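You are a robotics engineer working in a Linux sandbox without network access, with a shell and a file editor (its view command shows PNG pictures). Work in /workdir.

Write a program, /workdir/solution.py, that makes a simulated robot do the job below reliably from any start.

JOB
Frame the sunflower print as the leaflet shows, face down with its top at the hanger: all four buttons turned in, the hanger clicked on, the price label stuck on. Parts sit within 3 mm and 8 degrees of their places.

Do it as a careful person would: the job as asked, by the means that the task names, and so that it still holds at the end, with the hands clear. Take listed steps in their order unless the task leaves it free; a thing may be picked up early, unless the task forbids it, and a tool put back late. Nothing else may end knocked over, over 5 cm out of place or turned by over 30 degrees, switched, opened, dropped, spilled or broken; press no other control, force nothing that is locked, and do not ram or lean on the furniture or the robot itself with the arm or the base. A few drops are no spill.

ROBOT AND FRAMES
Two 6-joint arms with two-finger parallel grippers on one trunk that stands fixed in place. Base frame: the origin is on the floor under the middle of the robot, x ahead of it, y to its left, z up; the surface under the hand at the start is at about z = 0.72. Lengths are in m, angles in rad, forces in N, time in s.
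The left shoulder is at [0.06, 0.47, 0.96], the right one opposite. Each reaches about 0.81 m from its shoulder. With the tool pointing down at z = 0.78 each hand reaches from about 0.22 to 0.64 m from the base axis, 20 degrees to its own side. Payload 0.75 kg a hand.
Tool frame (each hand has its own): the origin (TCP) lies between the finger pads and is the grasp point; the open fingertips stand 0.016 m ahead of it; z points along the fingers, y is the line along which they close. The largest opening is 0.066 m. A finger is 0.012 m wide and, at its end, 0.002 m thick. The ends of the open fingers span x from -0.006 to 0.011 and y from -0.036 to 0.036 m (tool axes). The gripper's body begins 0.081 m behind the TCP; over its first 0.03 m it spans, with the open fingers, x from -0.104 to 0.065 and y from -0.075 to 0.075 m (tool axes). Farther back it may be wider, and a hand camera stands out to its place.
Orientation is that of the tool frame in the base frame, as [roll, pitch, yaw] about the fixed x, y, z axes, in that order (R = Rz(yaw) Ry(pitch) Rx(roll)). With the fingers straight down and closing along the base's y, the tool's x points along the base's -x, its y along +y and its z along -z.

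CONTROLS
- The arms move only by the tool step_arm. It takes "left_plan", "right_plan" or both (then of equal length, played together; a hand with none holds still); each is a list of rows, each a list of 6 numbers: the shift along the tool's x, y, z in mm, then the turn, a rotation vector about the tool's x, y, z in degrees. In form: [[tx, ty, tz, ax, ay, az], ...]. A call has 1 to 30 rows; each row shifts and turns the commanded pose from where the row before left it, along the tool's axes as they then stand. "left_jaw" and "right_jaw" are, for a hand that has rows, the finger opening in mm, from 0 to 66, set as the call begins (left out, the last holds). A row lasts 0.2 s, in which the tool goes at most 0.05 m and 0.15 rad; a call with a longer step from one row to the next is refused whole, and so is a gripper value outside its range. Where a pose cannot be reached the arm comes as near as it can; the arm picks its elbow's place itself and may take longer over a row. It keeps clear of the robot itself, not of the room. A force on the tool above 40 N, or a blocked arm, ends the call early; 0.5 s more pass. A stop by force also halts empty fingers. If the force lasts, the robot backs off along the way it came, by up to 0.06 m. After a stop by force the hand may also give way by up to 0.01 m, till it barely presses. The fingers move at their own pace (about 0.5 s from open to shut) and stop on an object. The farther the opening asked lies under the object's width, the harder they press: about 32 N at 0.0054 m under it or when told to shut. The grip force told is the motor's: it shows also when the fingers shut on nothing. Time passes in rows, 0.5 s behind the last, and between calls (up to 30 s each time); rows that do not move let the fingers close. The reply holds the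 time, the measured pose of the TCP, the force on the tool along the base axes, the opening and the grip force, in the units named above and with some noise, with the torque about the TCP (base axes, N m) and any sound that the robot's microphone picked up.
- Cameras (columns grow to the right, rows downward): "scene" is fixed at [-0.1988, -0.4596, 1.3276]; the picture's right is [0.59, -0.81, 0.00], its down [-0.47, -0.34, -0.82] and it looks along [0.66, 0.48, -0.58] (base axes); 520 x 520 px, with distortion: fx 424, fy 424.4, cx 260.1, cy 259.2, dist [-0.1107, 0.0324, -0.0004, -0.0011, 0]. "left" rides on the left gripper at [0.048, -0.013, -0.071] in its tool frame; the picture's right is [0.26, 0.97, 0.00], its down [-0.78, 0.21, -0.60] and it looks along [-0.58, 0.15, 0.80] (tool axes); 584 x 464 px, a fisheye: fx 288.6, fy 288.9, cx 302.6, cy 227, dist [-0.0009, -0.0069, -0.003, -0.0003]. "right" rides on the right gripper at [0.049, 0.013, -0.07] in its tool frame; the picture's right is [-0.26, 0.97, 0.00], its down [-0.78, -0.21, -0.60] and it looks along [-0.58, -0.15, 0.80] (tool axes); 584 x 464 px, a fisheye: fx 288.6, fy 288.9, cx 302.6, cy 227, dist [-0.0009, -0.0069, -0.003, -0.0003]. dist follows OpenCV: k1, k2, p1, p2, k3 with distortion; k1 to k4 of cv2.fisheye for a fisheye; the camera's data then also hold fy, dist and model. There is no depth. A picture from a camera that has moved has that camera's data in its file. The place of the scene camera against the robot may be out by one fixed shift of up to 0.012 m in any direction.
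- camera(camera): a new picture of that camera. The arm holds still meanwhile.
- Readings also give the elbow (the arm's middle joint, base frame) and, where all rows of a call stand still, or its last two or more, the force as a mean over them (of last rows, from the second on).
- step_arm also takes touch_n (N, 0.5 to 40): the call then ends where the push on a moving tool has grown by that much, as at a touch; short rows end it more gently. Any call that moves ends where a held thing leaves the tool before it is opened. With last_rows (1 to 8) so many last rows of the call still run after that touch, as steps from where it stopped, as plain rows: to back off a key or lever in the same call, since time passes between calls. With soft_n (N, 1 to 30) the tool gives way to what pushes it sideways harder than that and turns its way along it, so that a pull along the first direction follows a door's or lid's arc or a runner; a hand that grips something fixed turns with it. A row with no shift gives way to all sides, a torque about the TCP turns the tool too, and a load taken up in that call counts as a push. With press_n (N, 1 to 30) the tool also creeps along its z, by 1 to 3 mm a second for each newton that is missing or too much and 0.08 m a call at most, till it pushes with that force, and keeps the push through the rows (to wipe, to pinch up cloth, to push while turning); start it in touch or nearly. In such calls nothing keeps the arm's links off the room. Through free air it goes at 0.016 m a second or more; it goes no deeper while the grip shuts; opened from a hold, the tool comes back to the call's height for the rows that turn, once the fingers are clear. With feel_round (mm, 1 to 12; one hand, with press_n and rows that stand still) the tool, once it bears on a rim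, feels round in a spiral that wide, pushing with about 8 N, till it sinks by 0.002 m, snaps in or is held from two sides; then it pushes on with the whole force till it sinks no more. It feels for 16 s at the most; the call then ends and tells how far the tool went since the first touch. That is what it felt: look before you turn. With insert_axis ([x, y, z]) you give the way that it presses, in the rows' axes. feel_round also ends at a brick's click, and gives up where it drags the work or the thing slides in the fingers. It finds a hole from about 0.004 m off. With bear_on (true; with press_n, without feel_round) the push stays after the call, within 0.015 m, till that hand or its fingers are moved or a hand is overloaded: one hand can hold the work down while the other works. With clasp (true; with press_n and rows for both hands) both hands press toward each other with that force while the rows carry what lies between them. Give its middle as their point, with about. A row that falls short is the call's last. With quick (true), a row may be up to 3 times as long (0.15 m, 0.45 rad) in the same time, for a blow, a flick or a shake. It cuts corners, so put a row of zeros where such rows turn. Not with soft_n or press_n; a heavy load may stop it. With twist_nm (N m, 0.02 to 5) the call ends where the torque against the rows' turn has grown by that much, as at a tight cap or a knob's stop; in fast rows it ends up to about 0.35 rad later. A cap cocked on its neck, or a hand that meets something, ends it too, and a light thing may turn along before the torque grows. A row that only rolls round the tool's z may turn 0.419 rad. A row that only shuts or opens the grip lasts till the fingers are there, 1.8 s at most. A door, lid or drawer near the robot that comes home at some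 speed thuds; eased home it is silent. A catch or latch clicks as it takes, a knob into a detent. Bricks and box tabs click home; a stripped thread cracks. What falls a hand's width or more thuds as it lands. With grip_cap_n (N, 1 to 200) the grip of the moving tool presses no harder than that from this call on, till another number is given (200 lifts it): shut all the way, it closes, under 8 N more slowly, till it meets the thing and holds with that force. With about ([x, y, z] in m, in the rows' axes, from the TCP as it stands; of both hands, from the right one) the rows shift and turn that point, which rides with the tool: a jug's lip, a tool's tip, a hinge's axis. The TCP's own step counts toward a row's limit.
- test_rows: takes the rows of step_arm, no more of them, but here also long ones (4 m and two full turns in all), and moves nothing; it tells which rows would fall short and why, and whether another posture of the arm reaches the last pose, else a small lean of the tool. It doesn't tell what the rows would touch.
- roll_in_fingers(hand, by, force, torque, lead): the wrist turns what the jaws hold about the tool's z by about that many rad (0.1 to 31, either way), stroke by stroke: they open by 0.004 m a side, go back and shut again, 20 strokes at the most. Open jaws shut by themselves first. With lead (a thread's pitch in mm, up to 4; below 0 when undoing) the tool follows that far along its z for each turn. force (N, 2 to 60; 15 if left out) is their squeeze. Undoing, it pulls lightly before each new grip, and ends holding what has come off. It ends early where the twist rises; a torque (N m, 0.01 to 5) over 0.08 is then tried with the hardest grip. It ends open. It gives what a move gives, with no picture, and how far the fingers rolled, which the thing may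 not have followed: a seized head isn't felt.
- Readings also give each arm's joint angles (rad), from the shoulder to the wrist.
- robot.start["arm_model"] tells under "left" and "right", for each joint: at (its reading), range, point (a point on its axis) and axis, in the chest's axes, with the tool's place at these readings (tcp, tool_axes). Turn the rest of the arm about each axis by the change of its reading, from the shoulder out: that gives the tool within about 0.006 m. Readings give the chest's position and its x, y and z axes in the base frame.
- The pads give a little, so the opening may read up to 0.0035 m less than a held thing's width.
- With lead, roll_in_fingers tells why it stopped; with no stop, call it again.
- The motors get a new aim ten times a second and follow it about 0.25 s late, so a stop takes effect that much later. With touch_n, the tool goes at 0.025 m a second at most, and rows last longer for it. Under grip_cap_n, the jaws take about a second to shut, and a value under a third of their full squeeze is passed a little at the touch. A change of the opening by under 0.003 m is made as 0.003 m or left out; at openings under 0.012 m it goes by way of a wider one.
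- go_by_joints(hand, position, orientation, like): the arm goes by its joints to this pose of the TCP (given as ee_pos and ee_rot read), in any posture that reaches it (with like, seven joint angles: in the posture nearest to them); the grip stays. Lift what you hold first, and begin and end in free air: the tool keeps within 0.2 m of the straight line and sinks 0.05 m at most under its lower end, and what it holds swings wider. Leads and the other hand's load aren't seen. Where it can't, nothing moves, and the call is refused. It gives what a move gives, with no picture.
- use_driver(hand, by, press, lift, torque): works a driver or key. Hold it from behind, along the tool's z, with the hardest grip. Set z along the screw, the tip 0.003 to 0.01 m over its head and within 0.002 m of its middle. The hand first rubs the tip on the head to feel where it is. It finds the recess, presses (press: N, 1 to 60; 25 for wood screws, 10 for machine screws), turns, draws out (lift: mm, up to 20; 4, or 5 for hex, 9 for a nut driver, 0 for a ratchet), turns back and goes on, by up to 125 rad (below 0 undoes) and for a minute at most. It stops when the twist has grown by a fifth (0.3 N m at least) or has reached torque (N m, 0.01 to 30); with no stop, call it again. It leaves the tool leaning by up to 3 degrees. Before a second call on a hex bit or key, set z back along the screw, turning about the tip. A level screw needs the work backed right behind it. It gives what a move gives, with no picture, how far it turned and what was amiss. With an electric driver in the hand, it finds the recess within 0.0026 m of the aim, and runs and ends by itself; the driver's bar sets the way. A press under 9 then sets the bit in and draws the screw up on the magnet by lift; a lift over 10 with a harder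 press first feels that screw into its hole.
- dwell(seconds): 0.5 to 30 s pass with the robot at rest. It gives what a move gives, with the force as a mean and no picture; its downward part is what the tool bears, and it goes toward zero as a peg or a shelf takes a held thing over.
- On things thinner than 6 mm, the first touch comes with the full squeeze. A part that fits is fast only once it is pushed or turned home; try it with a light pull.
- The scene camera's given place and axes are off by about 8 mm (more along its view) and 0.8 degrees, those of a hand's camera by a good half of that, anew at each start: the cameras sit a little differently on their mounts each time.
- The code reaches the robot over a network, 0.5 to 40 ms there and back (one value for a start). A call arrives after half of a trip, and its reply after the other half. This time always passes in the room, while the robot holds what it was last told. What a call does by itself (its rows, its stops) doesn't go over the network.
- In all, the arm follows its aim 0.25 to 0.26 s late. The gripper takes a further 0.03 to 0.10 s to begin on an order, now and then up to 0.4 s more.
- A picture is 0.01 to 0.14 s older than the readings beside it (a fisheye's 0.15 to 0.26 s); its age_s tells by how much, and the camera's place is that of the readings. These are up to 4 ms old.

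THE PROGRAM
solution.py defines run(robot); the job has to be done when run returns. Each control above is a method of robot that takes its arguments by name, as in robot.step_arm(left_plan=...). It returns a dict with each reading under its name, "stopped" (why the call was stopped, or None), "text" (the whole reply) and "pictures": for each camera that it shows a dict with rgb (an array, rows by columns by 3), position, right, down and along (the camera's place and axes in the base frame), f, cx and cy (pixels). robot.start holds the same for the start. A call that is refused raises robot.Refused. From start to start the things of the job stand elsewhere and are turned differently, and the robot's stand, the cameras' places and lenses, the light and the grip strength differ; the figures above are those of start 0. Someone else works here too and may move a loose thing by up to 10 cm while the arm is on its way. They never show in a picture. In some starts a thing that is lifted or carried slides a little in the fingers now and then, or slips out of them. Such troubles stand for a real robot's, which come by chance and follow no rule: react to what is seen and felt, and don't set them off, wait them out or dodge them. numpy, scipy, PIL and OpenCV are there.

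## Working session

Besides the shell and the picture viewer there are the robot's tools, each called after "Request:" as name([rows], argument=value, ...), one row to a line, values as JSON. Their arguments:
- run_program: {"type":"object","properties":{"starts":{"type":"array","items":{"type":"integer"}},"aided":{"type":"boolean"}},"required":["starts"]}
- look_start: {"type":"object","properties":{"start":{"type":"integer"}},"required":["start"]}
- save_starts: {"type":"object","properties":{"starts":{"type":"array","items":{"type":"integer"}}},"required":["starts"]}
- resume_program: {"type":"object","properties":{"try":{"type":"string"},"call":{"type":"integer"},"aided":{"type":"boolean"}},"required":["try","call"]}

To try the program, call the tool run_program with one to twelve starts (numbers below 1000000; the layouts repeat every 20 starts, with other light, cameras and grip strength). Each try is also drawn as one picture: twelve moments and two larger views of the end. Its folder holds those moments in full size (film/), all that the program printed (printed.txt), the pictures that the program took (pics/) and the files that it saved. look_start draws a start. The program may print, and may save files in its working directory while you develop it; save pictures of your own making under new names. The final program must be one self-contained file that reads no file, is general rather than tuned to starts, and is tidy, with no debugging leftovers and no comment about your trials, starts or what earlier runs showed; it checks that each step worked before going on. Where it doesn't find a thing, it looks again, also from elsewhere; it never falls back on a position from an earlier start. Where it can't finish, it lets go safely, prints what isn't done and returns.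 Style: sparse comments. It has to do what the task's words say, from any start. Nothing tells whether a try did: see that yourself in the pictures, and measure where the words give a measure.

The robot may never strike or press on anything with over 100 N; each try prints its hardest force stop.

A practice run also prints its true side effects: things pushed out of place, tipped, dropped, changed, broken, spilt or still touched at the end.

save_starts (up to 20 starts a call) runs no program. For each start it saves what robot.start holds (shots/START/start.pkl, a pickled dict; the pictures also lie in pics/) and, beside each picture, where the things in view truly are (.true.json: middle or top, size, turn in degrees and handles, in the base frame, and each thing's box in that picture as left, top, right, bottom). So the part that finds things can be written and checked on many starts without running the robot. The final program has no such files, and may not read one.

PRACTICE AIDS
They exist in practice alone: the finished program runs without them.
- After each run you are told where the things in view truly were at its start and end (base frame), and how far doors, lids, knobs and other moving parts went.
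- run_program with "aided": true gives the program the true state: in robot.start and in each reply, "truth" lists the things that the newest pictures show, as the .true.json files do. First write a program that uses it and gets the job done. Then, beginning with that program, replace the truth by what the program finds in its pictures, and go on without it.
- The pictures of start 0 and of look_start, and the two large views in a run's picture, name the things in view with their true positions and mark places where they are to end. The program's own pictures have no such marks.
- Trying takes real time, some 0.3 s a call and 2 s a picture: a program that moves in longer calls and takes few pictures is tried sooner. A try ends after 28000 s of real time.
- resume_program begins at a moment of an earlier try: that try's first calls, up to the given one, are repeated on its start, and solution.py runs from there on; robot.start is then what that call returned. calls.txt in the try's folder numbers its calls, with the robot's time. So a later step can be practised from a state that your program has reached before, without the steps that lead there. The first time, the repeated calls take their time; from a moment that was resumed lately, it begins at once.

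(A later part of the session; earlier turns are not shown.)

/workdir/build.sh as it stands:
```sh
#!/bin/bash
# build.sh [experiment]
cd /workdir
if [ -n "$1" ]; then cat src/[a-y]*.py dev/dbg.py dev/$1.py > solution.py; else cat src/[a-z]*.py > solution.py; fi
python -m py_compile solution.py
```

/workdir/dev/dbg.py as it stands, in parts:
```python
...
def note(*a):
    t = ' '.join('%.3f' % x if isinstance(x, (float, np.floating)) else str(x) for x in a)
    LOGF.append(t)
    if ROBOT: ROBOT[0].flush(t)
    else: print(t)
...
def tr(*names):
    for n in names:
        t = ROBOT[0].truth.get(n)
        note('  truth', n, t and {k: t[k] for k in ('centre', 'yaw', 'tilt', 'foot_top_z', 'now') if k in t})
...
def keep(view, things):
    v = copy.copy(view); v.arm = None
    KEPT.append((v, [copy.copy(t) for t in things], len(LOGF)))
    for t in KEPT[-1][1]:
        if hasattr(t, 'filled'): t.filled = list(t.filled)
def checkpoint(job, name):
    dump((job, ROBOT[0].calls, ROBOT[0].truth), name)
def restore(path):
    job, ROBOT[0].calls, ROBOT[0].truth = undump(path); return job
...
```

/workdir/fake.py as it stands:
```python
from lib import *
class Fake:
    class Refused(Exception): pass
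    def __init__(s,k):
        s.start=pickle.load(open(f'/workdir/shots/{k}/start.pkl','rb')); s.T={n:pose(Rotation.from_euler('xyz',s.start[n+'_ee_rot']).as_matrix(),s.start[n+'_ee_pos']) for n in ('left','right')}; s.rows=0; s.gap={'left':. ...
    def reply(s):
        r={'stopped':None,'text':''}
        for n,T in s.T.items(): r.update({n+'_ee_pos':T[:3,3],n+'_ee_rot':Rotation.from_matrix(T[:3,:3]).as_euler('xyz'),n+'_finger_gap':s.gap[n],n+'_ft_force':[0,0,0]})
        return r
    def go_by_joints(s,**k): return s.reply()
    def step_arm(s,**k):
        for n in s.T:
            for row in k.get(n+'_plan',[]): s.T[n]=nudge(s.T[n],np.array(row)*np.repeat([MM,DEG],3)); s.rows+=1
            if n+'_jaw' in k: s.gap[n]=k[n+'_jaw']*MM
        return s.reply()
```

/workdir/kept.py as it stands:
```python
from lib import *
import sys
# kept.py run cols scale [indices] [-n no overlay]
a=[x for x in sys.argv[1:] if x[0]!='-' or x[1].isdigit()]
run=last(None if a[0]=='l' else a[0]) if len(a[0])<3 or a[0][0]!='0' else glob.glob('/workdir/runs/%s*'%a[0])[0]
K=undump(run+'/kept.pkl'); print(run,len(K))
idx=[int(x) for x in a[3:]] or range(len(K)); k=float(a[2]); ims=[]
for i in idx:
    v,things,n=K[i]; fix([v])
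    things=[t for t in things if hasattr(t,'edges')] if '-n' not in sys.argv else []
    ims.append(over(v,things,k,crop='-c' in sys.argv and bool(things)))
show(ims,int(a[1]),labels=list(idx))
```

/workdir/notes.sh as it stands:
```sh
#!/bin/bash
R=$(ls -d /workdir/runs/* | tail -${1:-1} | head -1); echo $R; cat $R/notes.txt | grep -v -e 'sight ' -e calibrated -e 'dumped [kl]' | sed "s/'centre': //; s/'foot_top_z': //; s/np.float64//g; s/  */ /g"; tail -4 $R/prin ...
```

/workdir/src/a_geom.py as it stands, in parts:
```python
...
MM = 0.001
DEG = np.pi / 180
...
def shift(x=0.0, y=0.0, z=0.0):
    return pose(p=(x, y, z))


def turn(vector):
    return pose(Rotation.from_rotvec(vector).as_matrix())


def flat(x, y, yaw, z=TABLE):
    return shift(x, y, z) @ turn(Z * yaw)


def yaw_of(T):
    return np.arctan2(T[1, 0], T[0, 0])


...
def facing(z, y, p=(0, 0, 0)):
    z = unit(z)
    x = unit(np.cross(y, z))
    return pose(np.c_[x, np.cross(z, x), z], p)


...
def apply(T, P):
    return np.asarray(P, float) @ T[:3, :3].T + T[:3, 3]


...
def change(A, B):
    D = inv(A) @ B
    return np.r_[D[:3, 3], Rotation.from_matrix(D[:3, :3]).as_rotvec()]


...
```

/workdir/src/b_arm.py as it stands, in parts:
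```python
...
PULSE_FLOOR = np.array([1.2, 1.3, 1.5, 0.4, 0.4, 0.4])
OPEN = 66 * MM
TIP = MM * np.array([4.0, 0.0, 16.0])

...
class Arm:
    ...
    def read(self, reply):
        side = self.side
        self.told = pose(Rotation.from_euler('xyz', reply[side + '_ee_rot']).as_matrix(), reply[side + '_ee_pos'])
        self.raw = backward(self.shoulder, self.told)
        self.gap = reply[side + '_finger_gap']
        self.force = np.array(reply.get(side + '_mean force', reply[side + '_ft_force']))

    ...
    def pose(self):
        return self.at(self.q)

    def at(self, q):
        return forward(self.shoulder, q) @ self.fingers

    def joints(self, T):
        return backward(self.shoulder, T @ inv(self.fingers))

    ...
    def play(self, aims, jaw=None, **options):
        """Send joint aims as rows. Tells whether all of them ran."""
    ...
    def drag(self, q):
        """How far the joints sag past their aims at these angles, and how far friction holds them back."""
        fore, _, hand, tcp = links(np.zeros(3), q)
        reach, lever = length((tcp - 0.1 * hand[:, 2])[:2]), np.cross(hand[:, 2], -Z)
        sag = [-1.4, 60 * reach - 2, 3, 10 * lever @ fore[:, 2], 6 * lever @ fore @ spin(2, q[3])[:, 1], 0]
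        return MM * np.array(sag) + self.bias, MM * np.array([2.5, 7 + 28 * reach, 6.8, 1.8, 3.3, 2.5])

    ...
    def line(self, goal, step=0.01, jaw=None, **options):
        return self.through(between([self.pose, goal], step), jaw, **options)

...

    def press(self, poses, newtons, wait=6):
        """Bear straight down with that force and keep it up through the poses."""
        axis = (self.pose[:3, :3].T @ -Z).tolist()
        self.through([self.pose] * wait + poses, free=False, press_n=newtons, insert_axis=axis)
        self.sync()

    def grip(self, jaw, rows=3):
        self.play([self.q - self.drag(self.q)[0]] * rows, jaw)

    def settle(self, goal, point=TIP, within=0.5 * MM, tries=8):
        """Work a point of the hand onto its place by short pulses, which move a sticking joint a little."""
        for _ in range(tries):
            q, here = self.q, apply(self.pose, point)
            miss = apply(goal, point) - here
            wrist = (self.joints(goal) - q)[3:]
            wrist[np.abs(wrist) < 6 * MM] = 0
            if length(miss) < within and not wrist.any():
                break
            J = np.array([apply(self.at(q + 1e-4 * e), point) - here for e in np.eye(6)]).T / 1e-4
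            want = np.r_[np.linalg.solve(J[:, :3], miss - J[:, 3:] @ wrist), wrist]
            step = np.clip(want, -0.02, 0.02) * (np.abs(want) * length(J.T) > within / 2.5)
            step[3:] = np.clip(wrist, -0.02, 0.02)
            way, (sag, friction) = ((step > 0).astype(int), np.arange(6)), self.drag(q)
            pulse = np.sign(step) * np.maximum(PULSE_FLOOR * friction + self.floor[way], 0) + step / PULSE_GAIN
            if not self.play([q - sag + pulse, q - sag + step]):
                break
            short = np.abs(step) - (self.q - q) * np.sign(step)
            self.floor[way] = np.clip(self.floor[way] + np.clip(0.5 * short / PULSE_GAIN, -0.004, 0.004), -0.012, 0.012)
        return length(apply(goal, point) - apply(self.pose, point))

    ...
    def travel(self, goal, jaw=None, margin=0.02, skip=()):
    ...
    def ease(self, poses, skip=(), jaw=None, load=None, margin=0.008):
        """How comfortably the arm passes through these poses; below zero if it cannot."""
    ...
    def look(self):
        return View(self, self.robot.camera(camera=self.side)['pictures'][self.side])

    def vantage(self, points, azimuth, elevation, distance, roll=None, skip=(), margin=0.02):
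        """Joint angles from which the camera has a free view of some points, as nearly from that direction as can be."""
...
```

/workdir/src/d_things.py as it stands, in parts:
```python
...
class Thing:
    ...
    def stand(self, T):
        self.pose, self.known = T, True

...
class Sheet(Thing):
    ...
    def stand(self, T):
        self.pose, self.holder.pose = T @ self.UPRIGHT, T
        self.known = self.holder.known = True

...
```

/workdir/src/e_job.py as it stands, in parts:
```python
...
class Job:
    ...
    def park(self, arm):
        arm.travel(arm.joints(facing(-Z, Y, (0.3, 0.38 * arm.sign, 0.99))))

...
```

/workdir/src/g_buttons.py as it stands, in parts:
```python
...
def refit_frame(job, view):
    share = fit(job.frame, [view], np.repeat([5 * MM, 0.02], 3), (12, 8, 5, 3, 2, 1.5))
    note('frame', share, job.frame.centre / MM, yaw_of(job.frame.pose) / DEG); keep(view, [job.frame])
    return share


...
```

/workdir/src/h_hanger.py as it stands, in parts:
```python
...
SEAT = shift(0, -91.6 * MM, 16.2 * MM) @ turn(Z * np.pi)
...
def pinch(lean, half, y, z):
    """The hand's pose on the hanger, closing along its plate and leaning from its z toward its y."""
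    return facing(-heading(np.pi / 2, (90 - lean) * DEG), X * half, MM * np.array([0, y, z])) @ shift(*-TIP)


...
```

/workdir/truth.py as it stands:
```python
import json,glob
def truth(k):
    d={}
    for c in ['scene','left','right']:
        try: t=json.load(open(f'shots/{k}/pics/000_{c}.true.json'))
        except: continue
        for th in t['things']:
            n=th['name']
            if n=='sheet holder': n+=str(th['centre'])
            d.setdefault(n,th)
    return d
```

```bash
cd /workdir; python - <<'E'
s=open('src/b_arm.py').read()
a=s.index("    def press(self"); b=s.index("    def grip(self")
s=s[:a]+'''    def jacobian(self, point=TIP):
        q = self.q
        return np.array([apply(self.at(q + 1e-4 * e), point) - apply(self.at(q), point) for e in np.eye(6)]).T / 1e-4

    def strain(self, force):
        """How far the joints' aims must lie past their angles for the fingertips to push with that force."""
        give = force @ self.jacobian() / STIFFNESS
        return give + np.clip(give, -self.drag(self.q)[1], self.drag(self.q)[1])

'''+s[b:]
s=s.replace("OPEN = 66 * MM\n","STIFFNESS = np.array([200.0, 200.0, 250.0, 45.0, 60.0, 10.0])\nOPEN = 66 * MM\n")
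s=s.replace('''            q, here = self.q, apply(self.pose, point)
            miss = apply(goal, point) - here
''','''            q, miss = self.q, apply(goal, point) - apply(self.pose, point)
''').replace('''            J = np.array([apply(self.at(q + 1e-4 * e), point) - here for e in np.eye(6)]).T / 1e-4
''','''            J = self.jacobian(point)
''')
open('src/b_arm.py','w').write(s)
E
cat > dev/s13.py <<'E'
@experiment
def run(robot):
    job = restore('/workdir/runs/035_start15/placed.pkl')
    frame, hanger, arm, other = job.frame, job.hanger, job.left, job.right
    def extra(r): return [l for l in r['text'].split('\n') if l[:4] not in ('left', 'righ', 'ches', 'time')], r['left_ft_force'], r.get('left_mean force')
    opts = [frame.pose @ SEAT @ pinch(0, half, 0, 11) for half in (1, -1)]
    note([arm.ease([T], [frame, hanger], 0.01) for T in opts])
    T = max(opts, key=lambda T: arm.ease([T], [frame, hanger], 0.01))
    arm.travel(arm.joints(shift(z=0.035) @ T), OPEN)
    refit_frame(job, arm.look())
    T = max([frame.pose @ SEAT @ pinch(0, half, 0, 11) for half in (1, -1)], key=lambda T: arm.ease([T], [frame, hanger], 0.01))
    arm.line(shift(z=0.006) @ T, 0.006, 0.012)
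    arm.settle(shift(z=0.006) @ T, within=MM)
    arm.line(T, 0.003, free=False)
    q = arm.q; base = q - arm.drag(q)[0]
    for n in (5, 10, 15, 20, 25, 30, 35, 40):
        ok = arm.play([base + arm.strain(-Z * n)] * 5)
        note(n, extra(robot.last), (change(T, arm.pose) / MM).round(1))
        keep(arm.look(), [frame]); tr('picture hanger', 'picture frame')
        if not ok: break
    arm.play([base] * 3)
    arm.line(shift(z=0.04) @ T)
    arm.grip(OPEN)
    keep(arm.look(), [frame]); tr('picture hanger', 'picture frame')
    job.park(arm)
    checkpoint(job, 'hung')
E
./build.sh s13
```

```text
(no output)
```

Request:
resume_program(try="035_start15", call=455, aided=true)

```text
start 15: the program ran to its end; ended at 1001 s after 34 calls; force stops 1, the hardest at 44 N; side effects: none; picture: runs/036_start15/film.png
truly, at the start (base frame, m): picture frame middle [0.494, 0.07, 0.728], turned -51.0 degrees; glass pane middle [0.469, 0.365, 0.802], turned -91.0 degrees; window mat middle [0.546, -0.289, 0.802], turned -70.0 degrees; sunflower print middle [0.574, 0.339, 0.802], turned -86.0 degrees; backing board middle [0.68, -0.171, 0.802], turned -59.0 degrees; price label middle [0.326, -0.27, 0.795], turned -111.0 degrees; picture hanger middle [0.322, 0.352, 0.725], turned 114.0 degrees; label feeder middle [0.368, -0.286, 0.757], turned -111.0 degrees; top turn button middle [0.46, -0.024, 0.741], turned to 0.0 degrees (shut 0.0, open 90.0); left turn button middle [0.458, 0.119, 0.741], turned to 0.0 degrees (shut 0.0, open 90.0); hanger block middle [0.39, 0.34, 0.729], turned -90.0 degrees; sheet holder middle [0.544, -0.29, 0.731], turned -70.0 degrees; bottom turn button middle [0.549, 0.14, 0.741], turned to 0.0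 degrees (shut 0.0, open 90.0); right turn button middle [0.531, 0.022, 0.741], turned to 0.0 degrees (shut 0.0, open 90.0); sheet holder middle [0.47, 0.365, 0.731], turned -91.0 degrees; sheet holder middle [0.576, 0.339, 0.731], turned -86.0 degrees
truly, at the end (base frame, m): picture frame middle [0.474, 0.007, 0.728], turned -78.0 degrees; sunflower print middle [0.473, 0.007, 0.731], turned -79.0 degrees; backing board middle [0.474, 0.006, 0.733], turned -78.0 degrees; price label middle [0.326, -0.27, 0.795], turned -111.0 degrees; picture hanger middle [0.384, -0.012, 0.738], turned 102.0 degrees; label feeder middle [0.368, -0.286, 0.757], turned -111.0 degrees; hanger block middle [0.39, 0.34, 0.729], turned -90.0 degrees; sheet holder middle [0.468, 0.365, 0.731], turned -89.0 degrees; sheet holder middle [0.544, -0.29, 0.731], turned -70.0 degrees; sheet holder middle [0.576, 0.339, 0.731], turned -86.0 degrees; top turn button middle [0.408, -0.05, 0.741], turned to 88.6 degrees (shut 0.0, open 90.0); left turn button middle [0.475, 0.059, 0.741], turned to 86.3 degrees (shut 0.0, open 90.0)
truly, parts that move: top turn button turns from 0 (shut) to 90 (open) degrees: 0 at the start, 0 to 88.6 on the way, 88.6 at the end; left turn button turns from 0 (shut) to 90 (open) degrees: 0 at the start, 0 to 86.3 on the way, 86.3 at the end; bottom turn button turns from 0 (shut) to 90 (open) degrees: 0 at the start, 0 to 86.4 on the way, 86.4 at the end; right turn button turns from 0 (shut) to 90 (open) degrees: 0 at the start, 0 to 84.4 on the way, 84.4 at the end
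```

```bash
cd /workdir; ./notes.sh
```

```text
/workdir/runs/036_start15
[455 957s] [(0.37033992625719836), (0.38455379772649)]
[458 966s] frame 0.427 [471.2554 10.3336 717.997 ] -78.204
[469 978s] 5 ([], [2.6, -4.8, 6.8], [2.75, -3.81, 6.64]) [ 0.5 0.3 -3.1 -5.1 1.4 -0.5]
[470 978s] truth picture hanger {[0.384, -0.012, 0.739], 'yaw': 102.0, 'tilt': 0, [0.73, 0.748]}
[470 978s] truth picture frame {[0.474, 0.006, 0.728], 'yaw': -78.0, 'tilt': 0, [0.72, 0.736]}
[471 980s] 10 (['heard: snap'], [1.8, -3.2, 16.0], [1.22, -2.43, 15.33]) [ 0.7 0.5 -2. -7.1 1.2 0.5]
[472 980s] truth picture hanger {[0.384, -0.012, 0.738], 'yaw': 102.0, 'tilt': 0, [0.73, 0.747]}
[472 980s] truth picture frame {[0.474, 0.006, 0.728], 'yaw': -78.0, 'tilt': 0, [0.72, 0.736]}
[473 982s] 15 ([], [-0.5, -0.2, 19.9], [3.2, -5.29, 20.78]) [ 0.6 0.4 -2. -11.2 3.1 0.5]
[474 982s] truth picture hanger {[0.384, -0.012, 0.738], 'yaw': 102.0, 'tilt': 0, [0.73, 0.747]}
[474 982s] truth picture frame {[0.474, 0.006, 0.728], 'yaw': -78.0, 'tilt': 0, [0.72, 0.736]}
[475 983s] 20 ([], [7.3, -11.0, 27.7], [6.3, -9.3, 27.11]) [ 0.6 0.4 -1.9 -11.2 3.1 0.5]
[476 983s] truth picture hanger {[0.384, -0.012, 0.738], 'yaw': 101.0, 'tilt': 0, [0.73, 0.747]}
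[476 983s] truth picture frame {[0.474, 0.006, 0.728], 'yaw': -78.0, 'tilt': 0, [0.72, 0.736]}
[477 985s] 25 ([], [-5.8, 8.0, 27.4], [-4.74, 7.05, 26.64]) [ 0.5 0.3 -1.9 -9.1 1.1 0.5]
[478 985s] truth picture hanger {[0.384, -0.012, 0.738], 'yaw': 102.0, 'tilt': 0, [0.73, 0.747]}
[478 985s] truth picture frame {[0.474, 0.006, 0.728], 'yaw': -78.0, 'tilt': 0, [0.72, 0.736]}
[479 986s] 30 ([], [2.4, -2.1, 36.6], [2.78, -3.42, 36.89]) [ 0.6 0.4 -1.7 -9.2 3.2 0.5]
[480 986s] truth picture hanger {[0.384, -0.012, 0.738], 'yaw': 101.0, 'tilt': 0, [0.73, 0.747]}
[480 986s] truth picture frame {[0.474, 0.007, 0.728], 'yaw': -78.0, 'tilt': 0, [0.72, 0.736]}
[481 987s] STOPPED stopped in row 3 (left hand): the force on the tool passed its limit at 44 N (the readings are from after the stop); the commanded pose is now the mea
[482 988s] 35 (['stops so far: 1, the hardest at 44 N'], [0.2, 0.3, -0.6], None) [ 0.9 -0.1 -2.8 -7.2 3.2 0.5]
[483 988s] truth picture hanger {[0.384, -0.012, 0.738], 'yaw': 102.0, 'tilt': 0, [0.73, 0.747]}
[483 988s] truth picture frame {[0.474, 0.007, 0.728], 'yaw': -78.0, 'tilt': 0, [0.72, 0.736]}
[487 992s] truth picture hanger {[0.384, -0.012, 0.738], 'yaw': 102.0, 'tilt': 0, [0.73, 0.747]}
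[487 992s] truth picture frame {[0.474, 0.007, 0.728], 'yaw': -78.0, 'tilt': 0, [0.72, 0.736]}
[489 1001s] dumped hung
```

```bash
cd /workdir; ls -la v pics | head -40; ls runs/002_start3/pics runs/003_start13/pics | head -60; cat dev/e1.py
```

```text
pics:
total 8
drwxr-xr-x  2 agent agent 4096 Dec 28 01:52 .
drwxr-xr-x 10 agent agent 4096 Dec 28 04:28 ..

v:
total 6932
drwxr-xr-x  2 agent agent    4096 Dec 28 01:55 .
drwxr-xr-x 10 agent agent    4096 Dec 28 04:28 ..
-rw-r--r--  1 agent agent 1441096 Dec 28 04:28 a.png
-rw-r--r--  1 agent agent  762759 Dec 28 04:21 b.png
-rw-r--r--  1 agent agent 4879152 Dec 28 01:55 c.png
runs/002_start3/pics:
000_left.json
000_left.png
000_right.json
000_right.png
000_scene.json
000_scene.png

runs/003_start13/pics:
000_left.json
000_left.png
000_right.json
000_right.png
000_scene.json
000_scene.png
006_left.json
006_left.png
def run(robot):
    L=Arm(robot,'left'); R=Arm(robot,'right')
    tr={t['name']:t for t in robot.start['truth']}
    print(fk(L.S,L.q)-L.T,fk(R.S,R.q)-R.T)
    L.joint(frame_zx([0,0,-1],[-1,0,0],[0.35,0.2,1.05]))
    for x,y,z in [(0.60,0.13,1.0),(0.57,0.13,0.9),(0.56,0.02,0.88)]:
        L.joint(frame_zx([0.7,-0.2,-0.9],[-1,0,0],[x,y,z])); L.look('leaf')
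    L.joint(frame_zx([0,0,-1],[-1,0,0],[0.4,0.25,1.05]))
    for x,y,z in [(0.60,-0.06,1.0),(0.59,-0.06,0.92),(0.56,-0.06,0.85)]:
        R.joint(frame_zx([0.7,0.2,-0.9],[-1,0,0],[x,y,z])); R.look('leaf')
    R.joint(frame_zx([0,0,-1],[-1,0,0],[0.4,-0.1,1.05]))
    R.joint(frame_zx([0,0,-1],[-1,0,0],[0.35,-0.25,1.0]))
    R.joint(frame_zx([0,0,-1],[-1,0,0],[0.29,-0.3,0.86])); R.look('label')
    R.joint(frame_zx([0,0,-1],[-1,0,0],[0.35,-0.3,1.0]))
    h=np.array(tr['picture hanger']['centre'])
    L.joint(frame_zx([0,0,-1],[-1,0,0],h+[0,0,0.2]))
    for a in [0,-1.,1.57,2.6]:
        L.joint(frame_zx([0,0,-1],[-np.cos(a),np.sin(a),0],h+[0,0,0.04])); L.look('hanger')
    L.joint(frame_zx([0,0,-1],[-1,0,0],[0.35,0.1,0.9]))
    f=np.array(tr['picture frame']['centre'])
    L.joint(frame_zx([0.2,-0.3,-1],[-1,0,0],f+[-0.08,0.02,0.06])); L.look('frame')
    L.joint(frame_zx([0.2,-0.3,-1],[-1,0,0],f+[-0.02,0.02,0.12])); L.look('frame')
    save()
```

```bash
cd /workdir; ls runs/003_start13/pics | grep png; python - <<'E'
import cv2,glob,numpy as np
fs=sorted(glob.glob('/workdir/runs/003_start13/pics/*_right.png'))[1:4]
ims=[cv2.resize(cv2.imread(f),None,fx=1.6,fy=1.6,interpolation=cv2.INTER_CUBIC) for f in fs[1:3]]
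cv2.imwrite('/workdir/v/a.png',np.hstack(ims))
E
```

```text
000_left.png
000_right.png
000_scene.png
006_left.pngTraceback (most recent call last):
  File "<stdin>", line 4, in <module>
    return _nx.concatenate(arrs, 1, dtype=dtype, casting=casting)
           ~~~~~~~~~~~~~~~^^^^^^^^^^^^^^^^^^^^^^^^^^^^^^^^^^^^^^^
ValueError: need at least one array to concatenate
```

View /workdir/v/a.png

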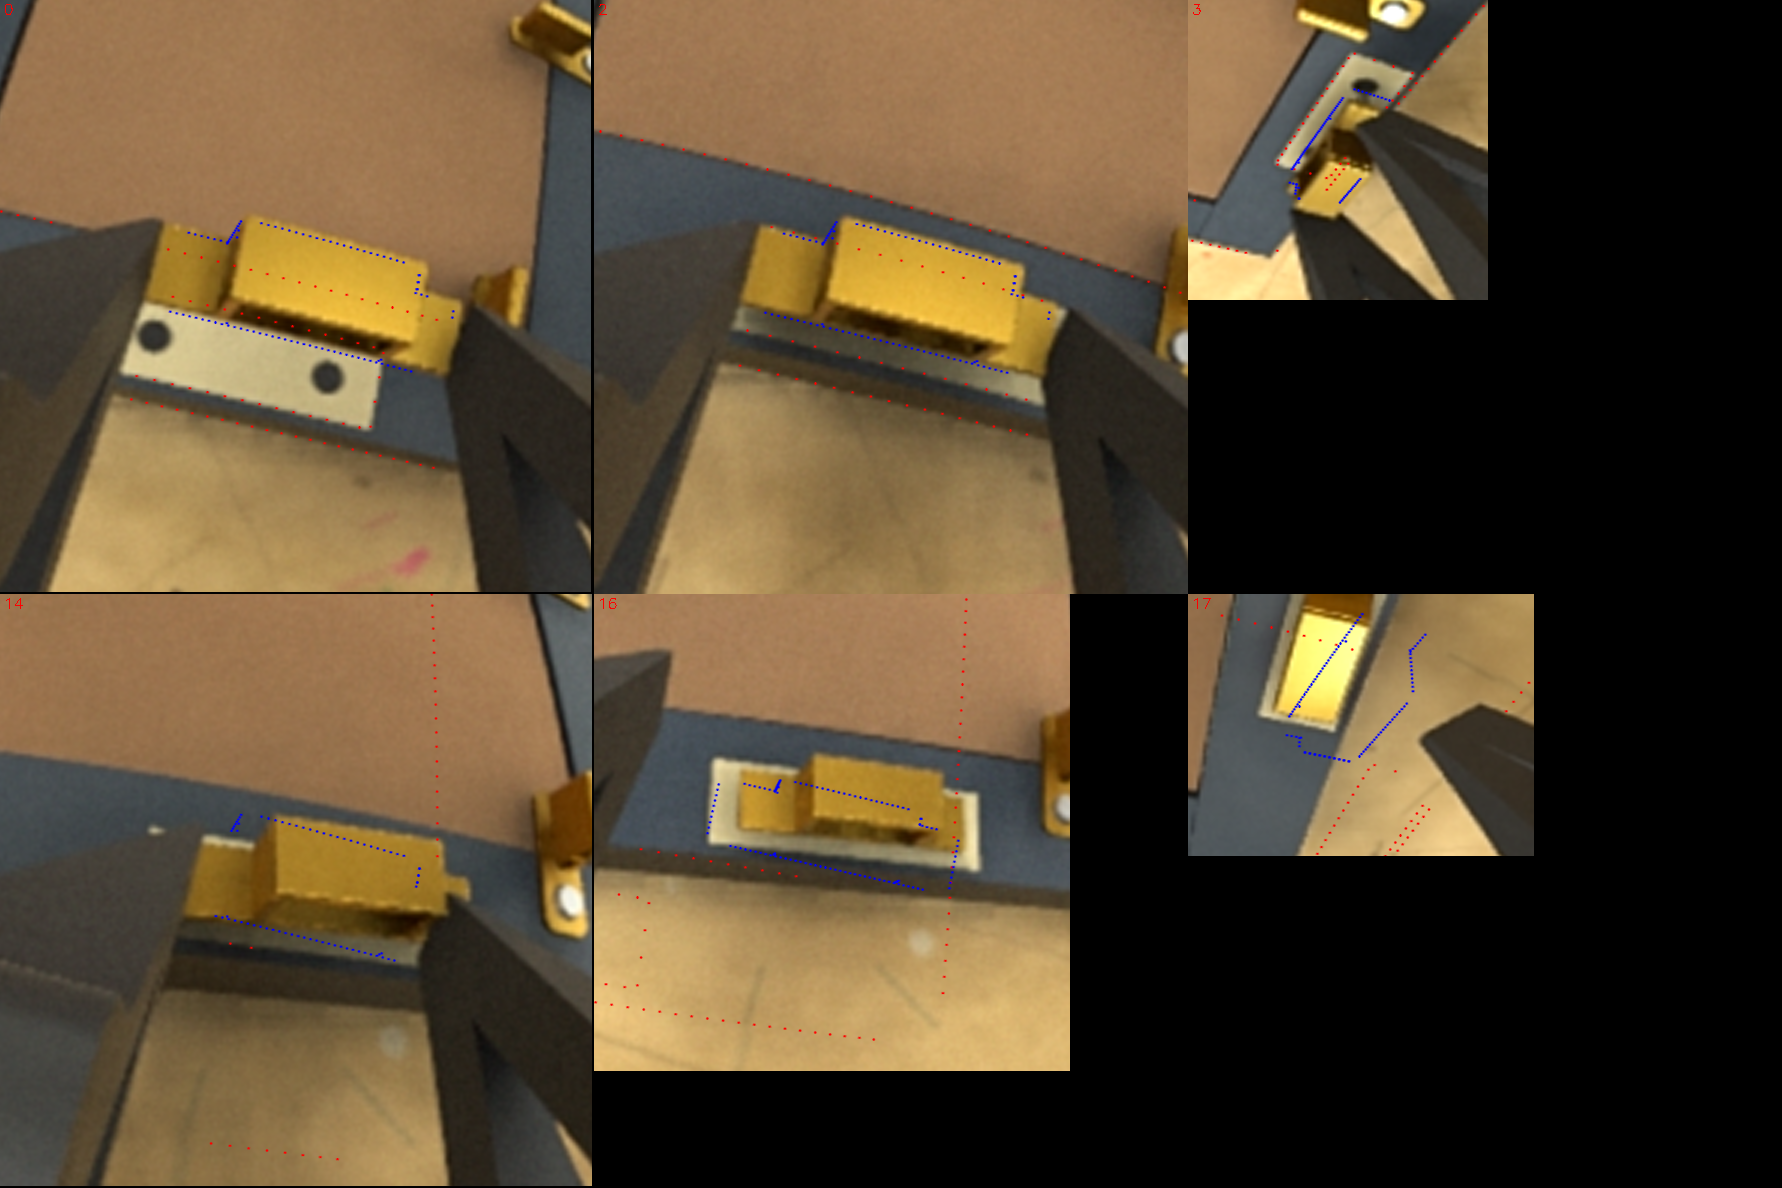

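```bash
cd /workdir; rm -f v/a.png v/b.png; cat > t24.py <<'E'
from fake import *
from truth import truth
job=Job(Fake(15)); job.unseen.known=False
for a in job.arms: a.raw=a.joints(facing(-Z, Y, (0.3, 0.38 * a.sign, 0.99)))
arm=job.right
def hold(skew,slope,half):
    tip=MM*np.array([18*np.sin(skew*DEG),-37.5+10,0])
    return shift(*tip)@turn(Z*skew*DEG)@turn(-X*slope*DEG)@facing(Y,Z*half)@shift(*-TIP)
slopes=(5,15,25,35,45,55,65,75)
tab={}
for k in range(20):
    f=truth(k)['label feeder']; job.feeder.stand(flat(*f['centre'][:2],f['yaw']*DEG))
    L=job.feeder.pose@shift(0,-.045,.075); out=[]
    for skew in (0,20,40,60,80,100,-20,-40,-60):
        best=None
        for slope in slopes:
            e=[arm.ease([L@hold(skew,slope,h)@shift(z=-d) for d in (0,.025)],[],0.02,margin=0.002) for h in (1,-1)]
            if max(e)>0: best='%2d%s'%(slope,'+-'[int(np.argmax(e))]); break
        out.append(best or '  .')
    print('%2d'%k,L[:2,3].round(2),'%4d'%f['yaw'],' '.join(out))
E
python t24.py; cat > dev/s14.py <<'E'
@experiment
def run(robot):
    job = restore('/workdir/runs/036_start15/hung.pkl')
    arm = job.right; L = job.leaflet.pose
    for x in (0.14, 0.05):
        c = apply(L, MM * np.array([x / MM, 0.5 * 50 - 97, 50]))
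        arm.travel(arm.vantage(c, yaw_of(L) - np.pi / 2, 30 * DEG, 0.15, margin=0.01), OPEN, 0.01); keep(arm.look(), [job.leaflet])
    c = np.array(robot.truth['price label']['centre'])
    for az, el, d in ((-90, 10, 0.17), (-110, 0, 0.17)):
        arm.travel(arm.vantage(c - 0.02 * X, az * DEG, el * DEG, d, margin=0.012), OPEN, 0.012); keep(arm.look(), [job.feeder])
E
./build.sh s14
```

```text
 0 [ 0.28 -0.32]  -69 75- 75+ 65+ 55+  5+ 55+ 75- 75- 75-
 1 [ 0.26 -0.31]  -59 75+ 75+ 65+  5+  5+ 55+   .   .   .
 2 [ 0.32 -0.34] -110 65- 65- 75- 75+ 45+ 55+ 55- 45-  5-
 3 [ 0.32 -0.29]  -93 65- 75- 75+ 55+  5+ 55+ 65- 55- 45-
 4 [ 0.32 -0.28] -122 65- 65- 65- 75- 75+ 55+ 55+ 15- 15+
 5 [ 0.32 -0.3 ] -124 65- 65- 65- 75- 75+ 55+ 45- 15- 15+
 6 [ 0.26 -0.28]  -92   .   .   .   . 65+ 55+   .   . 75-
 7 [ 0.31 -0.36]  -81 75- 75+ 55+ 45+  5+ 55+ 65- 65- 55-
 8 [ 0.3  -0.32] -103 65- 65- 75- 75+ 55+ 55+ 65- 65+ 45-
 9 [ 0.31 -0.27] -114 65- 65- 65- 75- 55+ 55+ 65- 45- 15-
10 [ 0.28 -0.34]  -74 75- 75+ 65+ 55+  5+ 55+ 65- 75- 65-
11 [ 0.27 -0.27]  -93 75- 75- 75- 75+ 55+ 55+ 75- 75- 65-
12 [ 0.32 -0.27] -100 65- 65- 75- 75+ 35+ 55+ 65- 55+ 35-
13 [ 0.3  -0.31]  -60 75- 75+ 45+  5+  5- 55+ 65- 65- 65-Traceback (most recent call last):
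  File "/workdir/t24.py", line 12, in <module>
    f=truth(k)['label feeder']; job.feeder.stand(flat(*f['centre'][:2],f['yaw']*DEG))
      ~~~~~~~~^^^^^^^^^^^^^^^^
KeyError: 'label feeder'
```

Request:
resume_program(try="036_start15", call=489, aided=true)

```text
start 15: the program ran to its end; ended at 1030 s after 10 calls; force stops 1, the hardest at 44 N; side effects: none; picture: runs/037_start15/film.png
truly, at the start (base frame, m): picture frame middle [0.494, 0.07, 0.728], turned -51.0 degrees; glass pane middle [0.469, 0.365, 0.802], turned -91.0 degrees; window mat middle [0.546, -0.289, 0.802], turned -70.0 degrees; sunflower print middle [0.574, 0.339, 0.802], turned -86.0 degrees; backing board middle [0.68, -0.171, 0.802], turned -59.0 degrees; price label middle [0.326, -0.27, 0.795], turned -111.0 degrees; picture hanger middle [0.322, 0.352, 0.725], turned 114.0 degrees; label feeder middle [0.368, -0.286, 0.757], turned -111.0 degrees; top turn button middle [0.46, -0.024, 0.741], turned to 0.0 degrees (shut 0.0, open 90.0); left turn button middle [0.458, 0.119, 0.741], turned to 0.0 degrees (shut 0.0, open 90.0); hanger block middle [0.39, 0.34, 0.729], turned -90.0 degrees; sheet holder middle [0.544, -0.29, 0.731], turned -70.0 degrees; bottom turn button middle [0.549, 0.14, 0.741], turned to 0.0 degrees (shut 0.0, open 90.0); right turn button middle [0.531, 0.022, 0.741], turned to 0.0 degrees (shut 0.0, open 90.0); sheet holder middle [0.47, 0.365, 0.731], turned -91.0 degrees; sheet holder middle [0.576, 0.339, 0.731], turned -86.0 degrees
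truly, at the end (base frame, m): picture frame middle [0.474, 0.007, 0.728], turned -78.0 degrees; backing board middle [0.474, 0.006, 0.733], turned -78.0 degrees; price label middle [0.326, -0.27, 0.795], turned -111.0 degrees; picture hanger middle [0.384, -0.012, 0.738], turned 102.0 degrees; label feeder middle [0.368, -0.286, 0.757], turned -111.0 degrees; hanger block middle [0.39, 0.34, 0.729], turned -90.0 degrees; sheet holder middle [0.544, -0.29, 0.731], turned -70.0 degrees; sheet holder middle [0.468, 0.365, 0.731], turned -89.0 degrees; top turn button middle [0.408, -0.05, 0.741], turned to 88.6 degrees (shut 0.0, open 90.0); right turn button middle [0.473, -0.046, 0.741], turned to 84.4 degrees (shut 0.0, open 90.0); sheet holder middle [0.576, 0.339, 0.731], turned -86.0 degrees; sheet holder middle [0.663, -0.181, 0.731], turned -88.0 degrees; left turn button middle [0.475, 0.059, 0.741], turned to 86.3 degrees (shut 0.0, open 90.0)
truly, parts that move: top turn button turns from 0 (shut) to 90 (open) degrees: 0 at the start, 0 to 88.6 on the way, 88.6 at the end; left turn button turns from 0 (shut) to 90 (open) degrees: 0 at the start, 0 to 86.3 on the way, 86.3 at the end; bottom turn button turns from 0 (shut) to 90 (open) degrees: 0 at the start, 0 to 86.4 on the way, 86.4 at the end; right turn button turns from 0 (shut) to 90 (open) degrees: 0 at the start, 0 to 84.4 on the way, 84.4 at the end
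```

```bash
cd /workdir; python kept.py 037 2 1.6 -n
```

```text
/workdir/runs/037_start15 4
```

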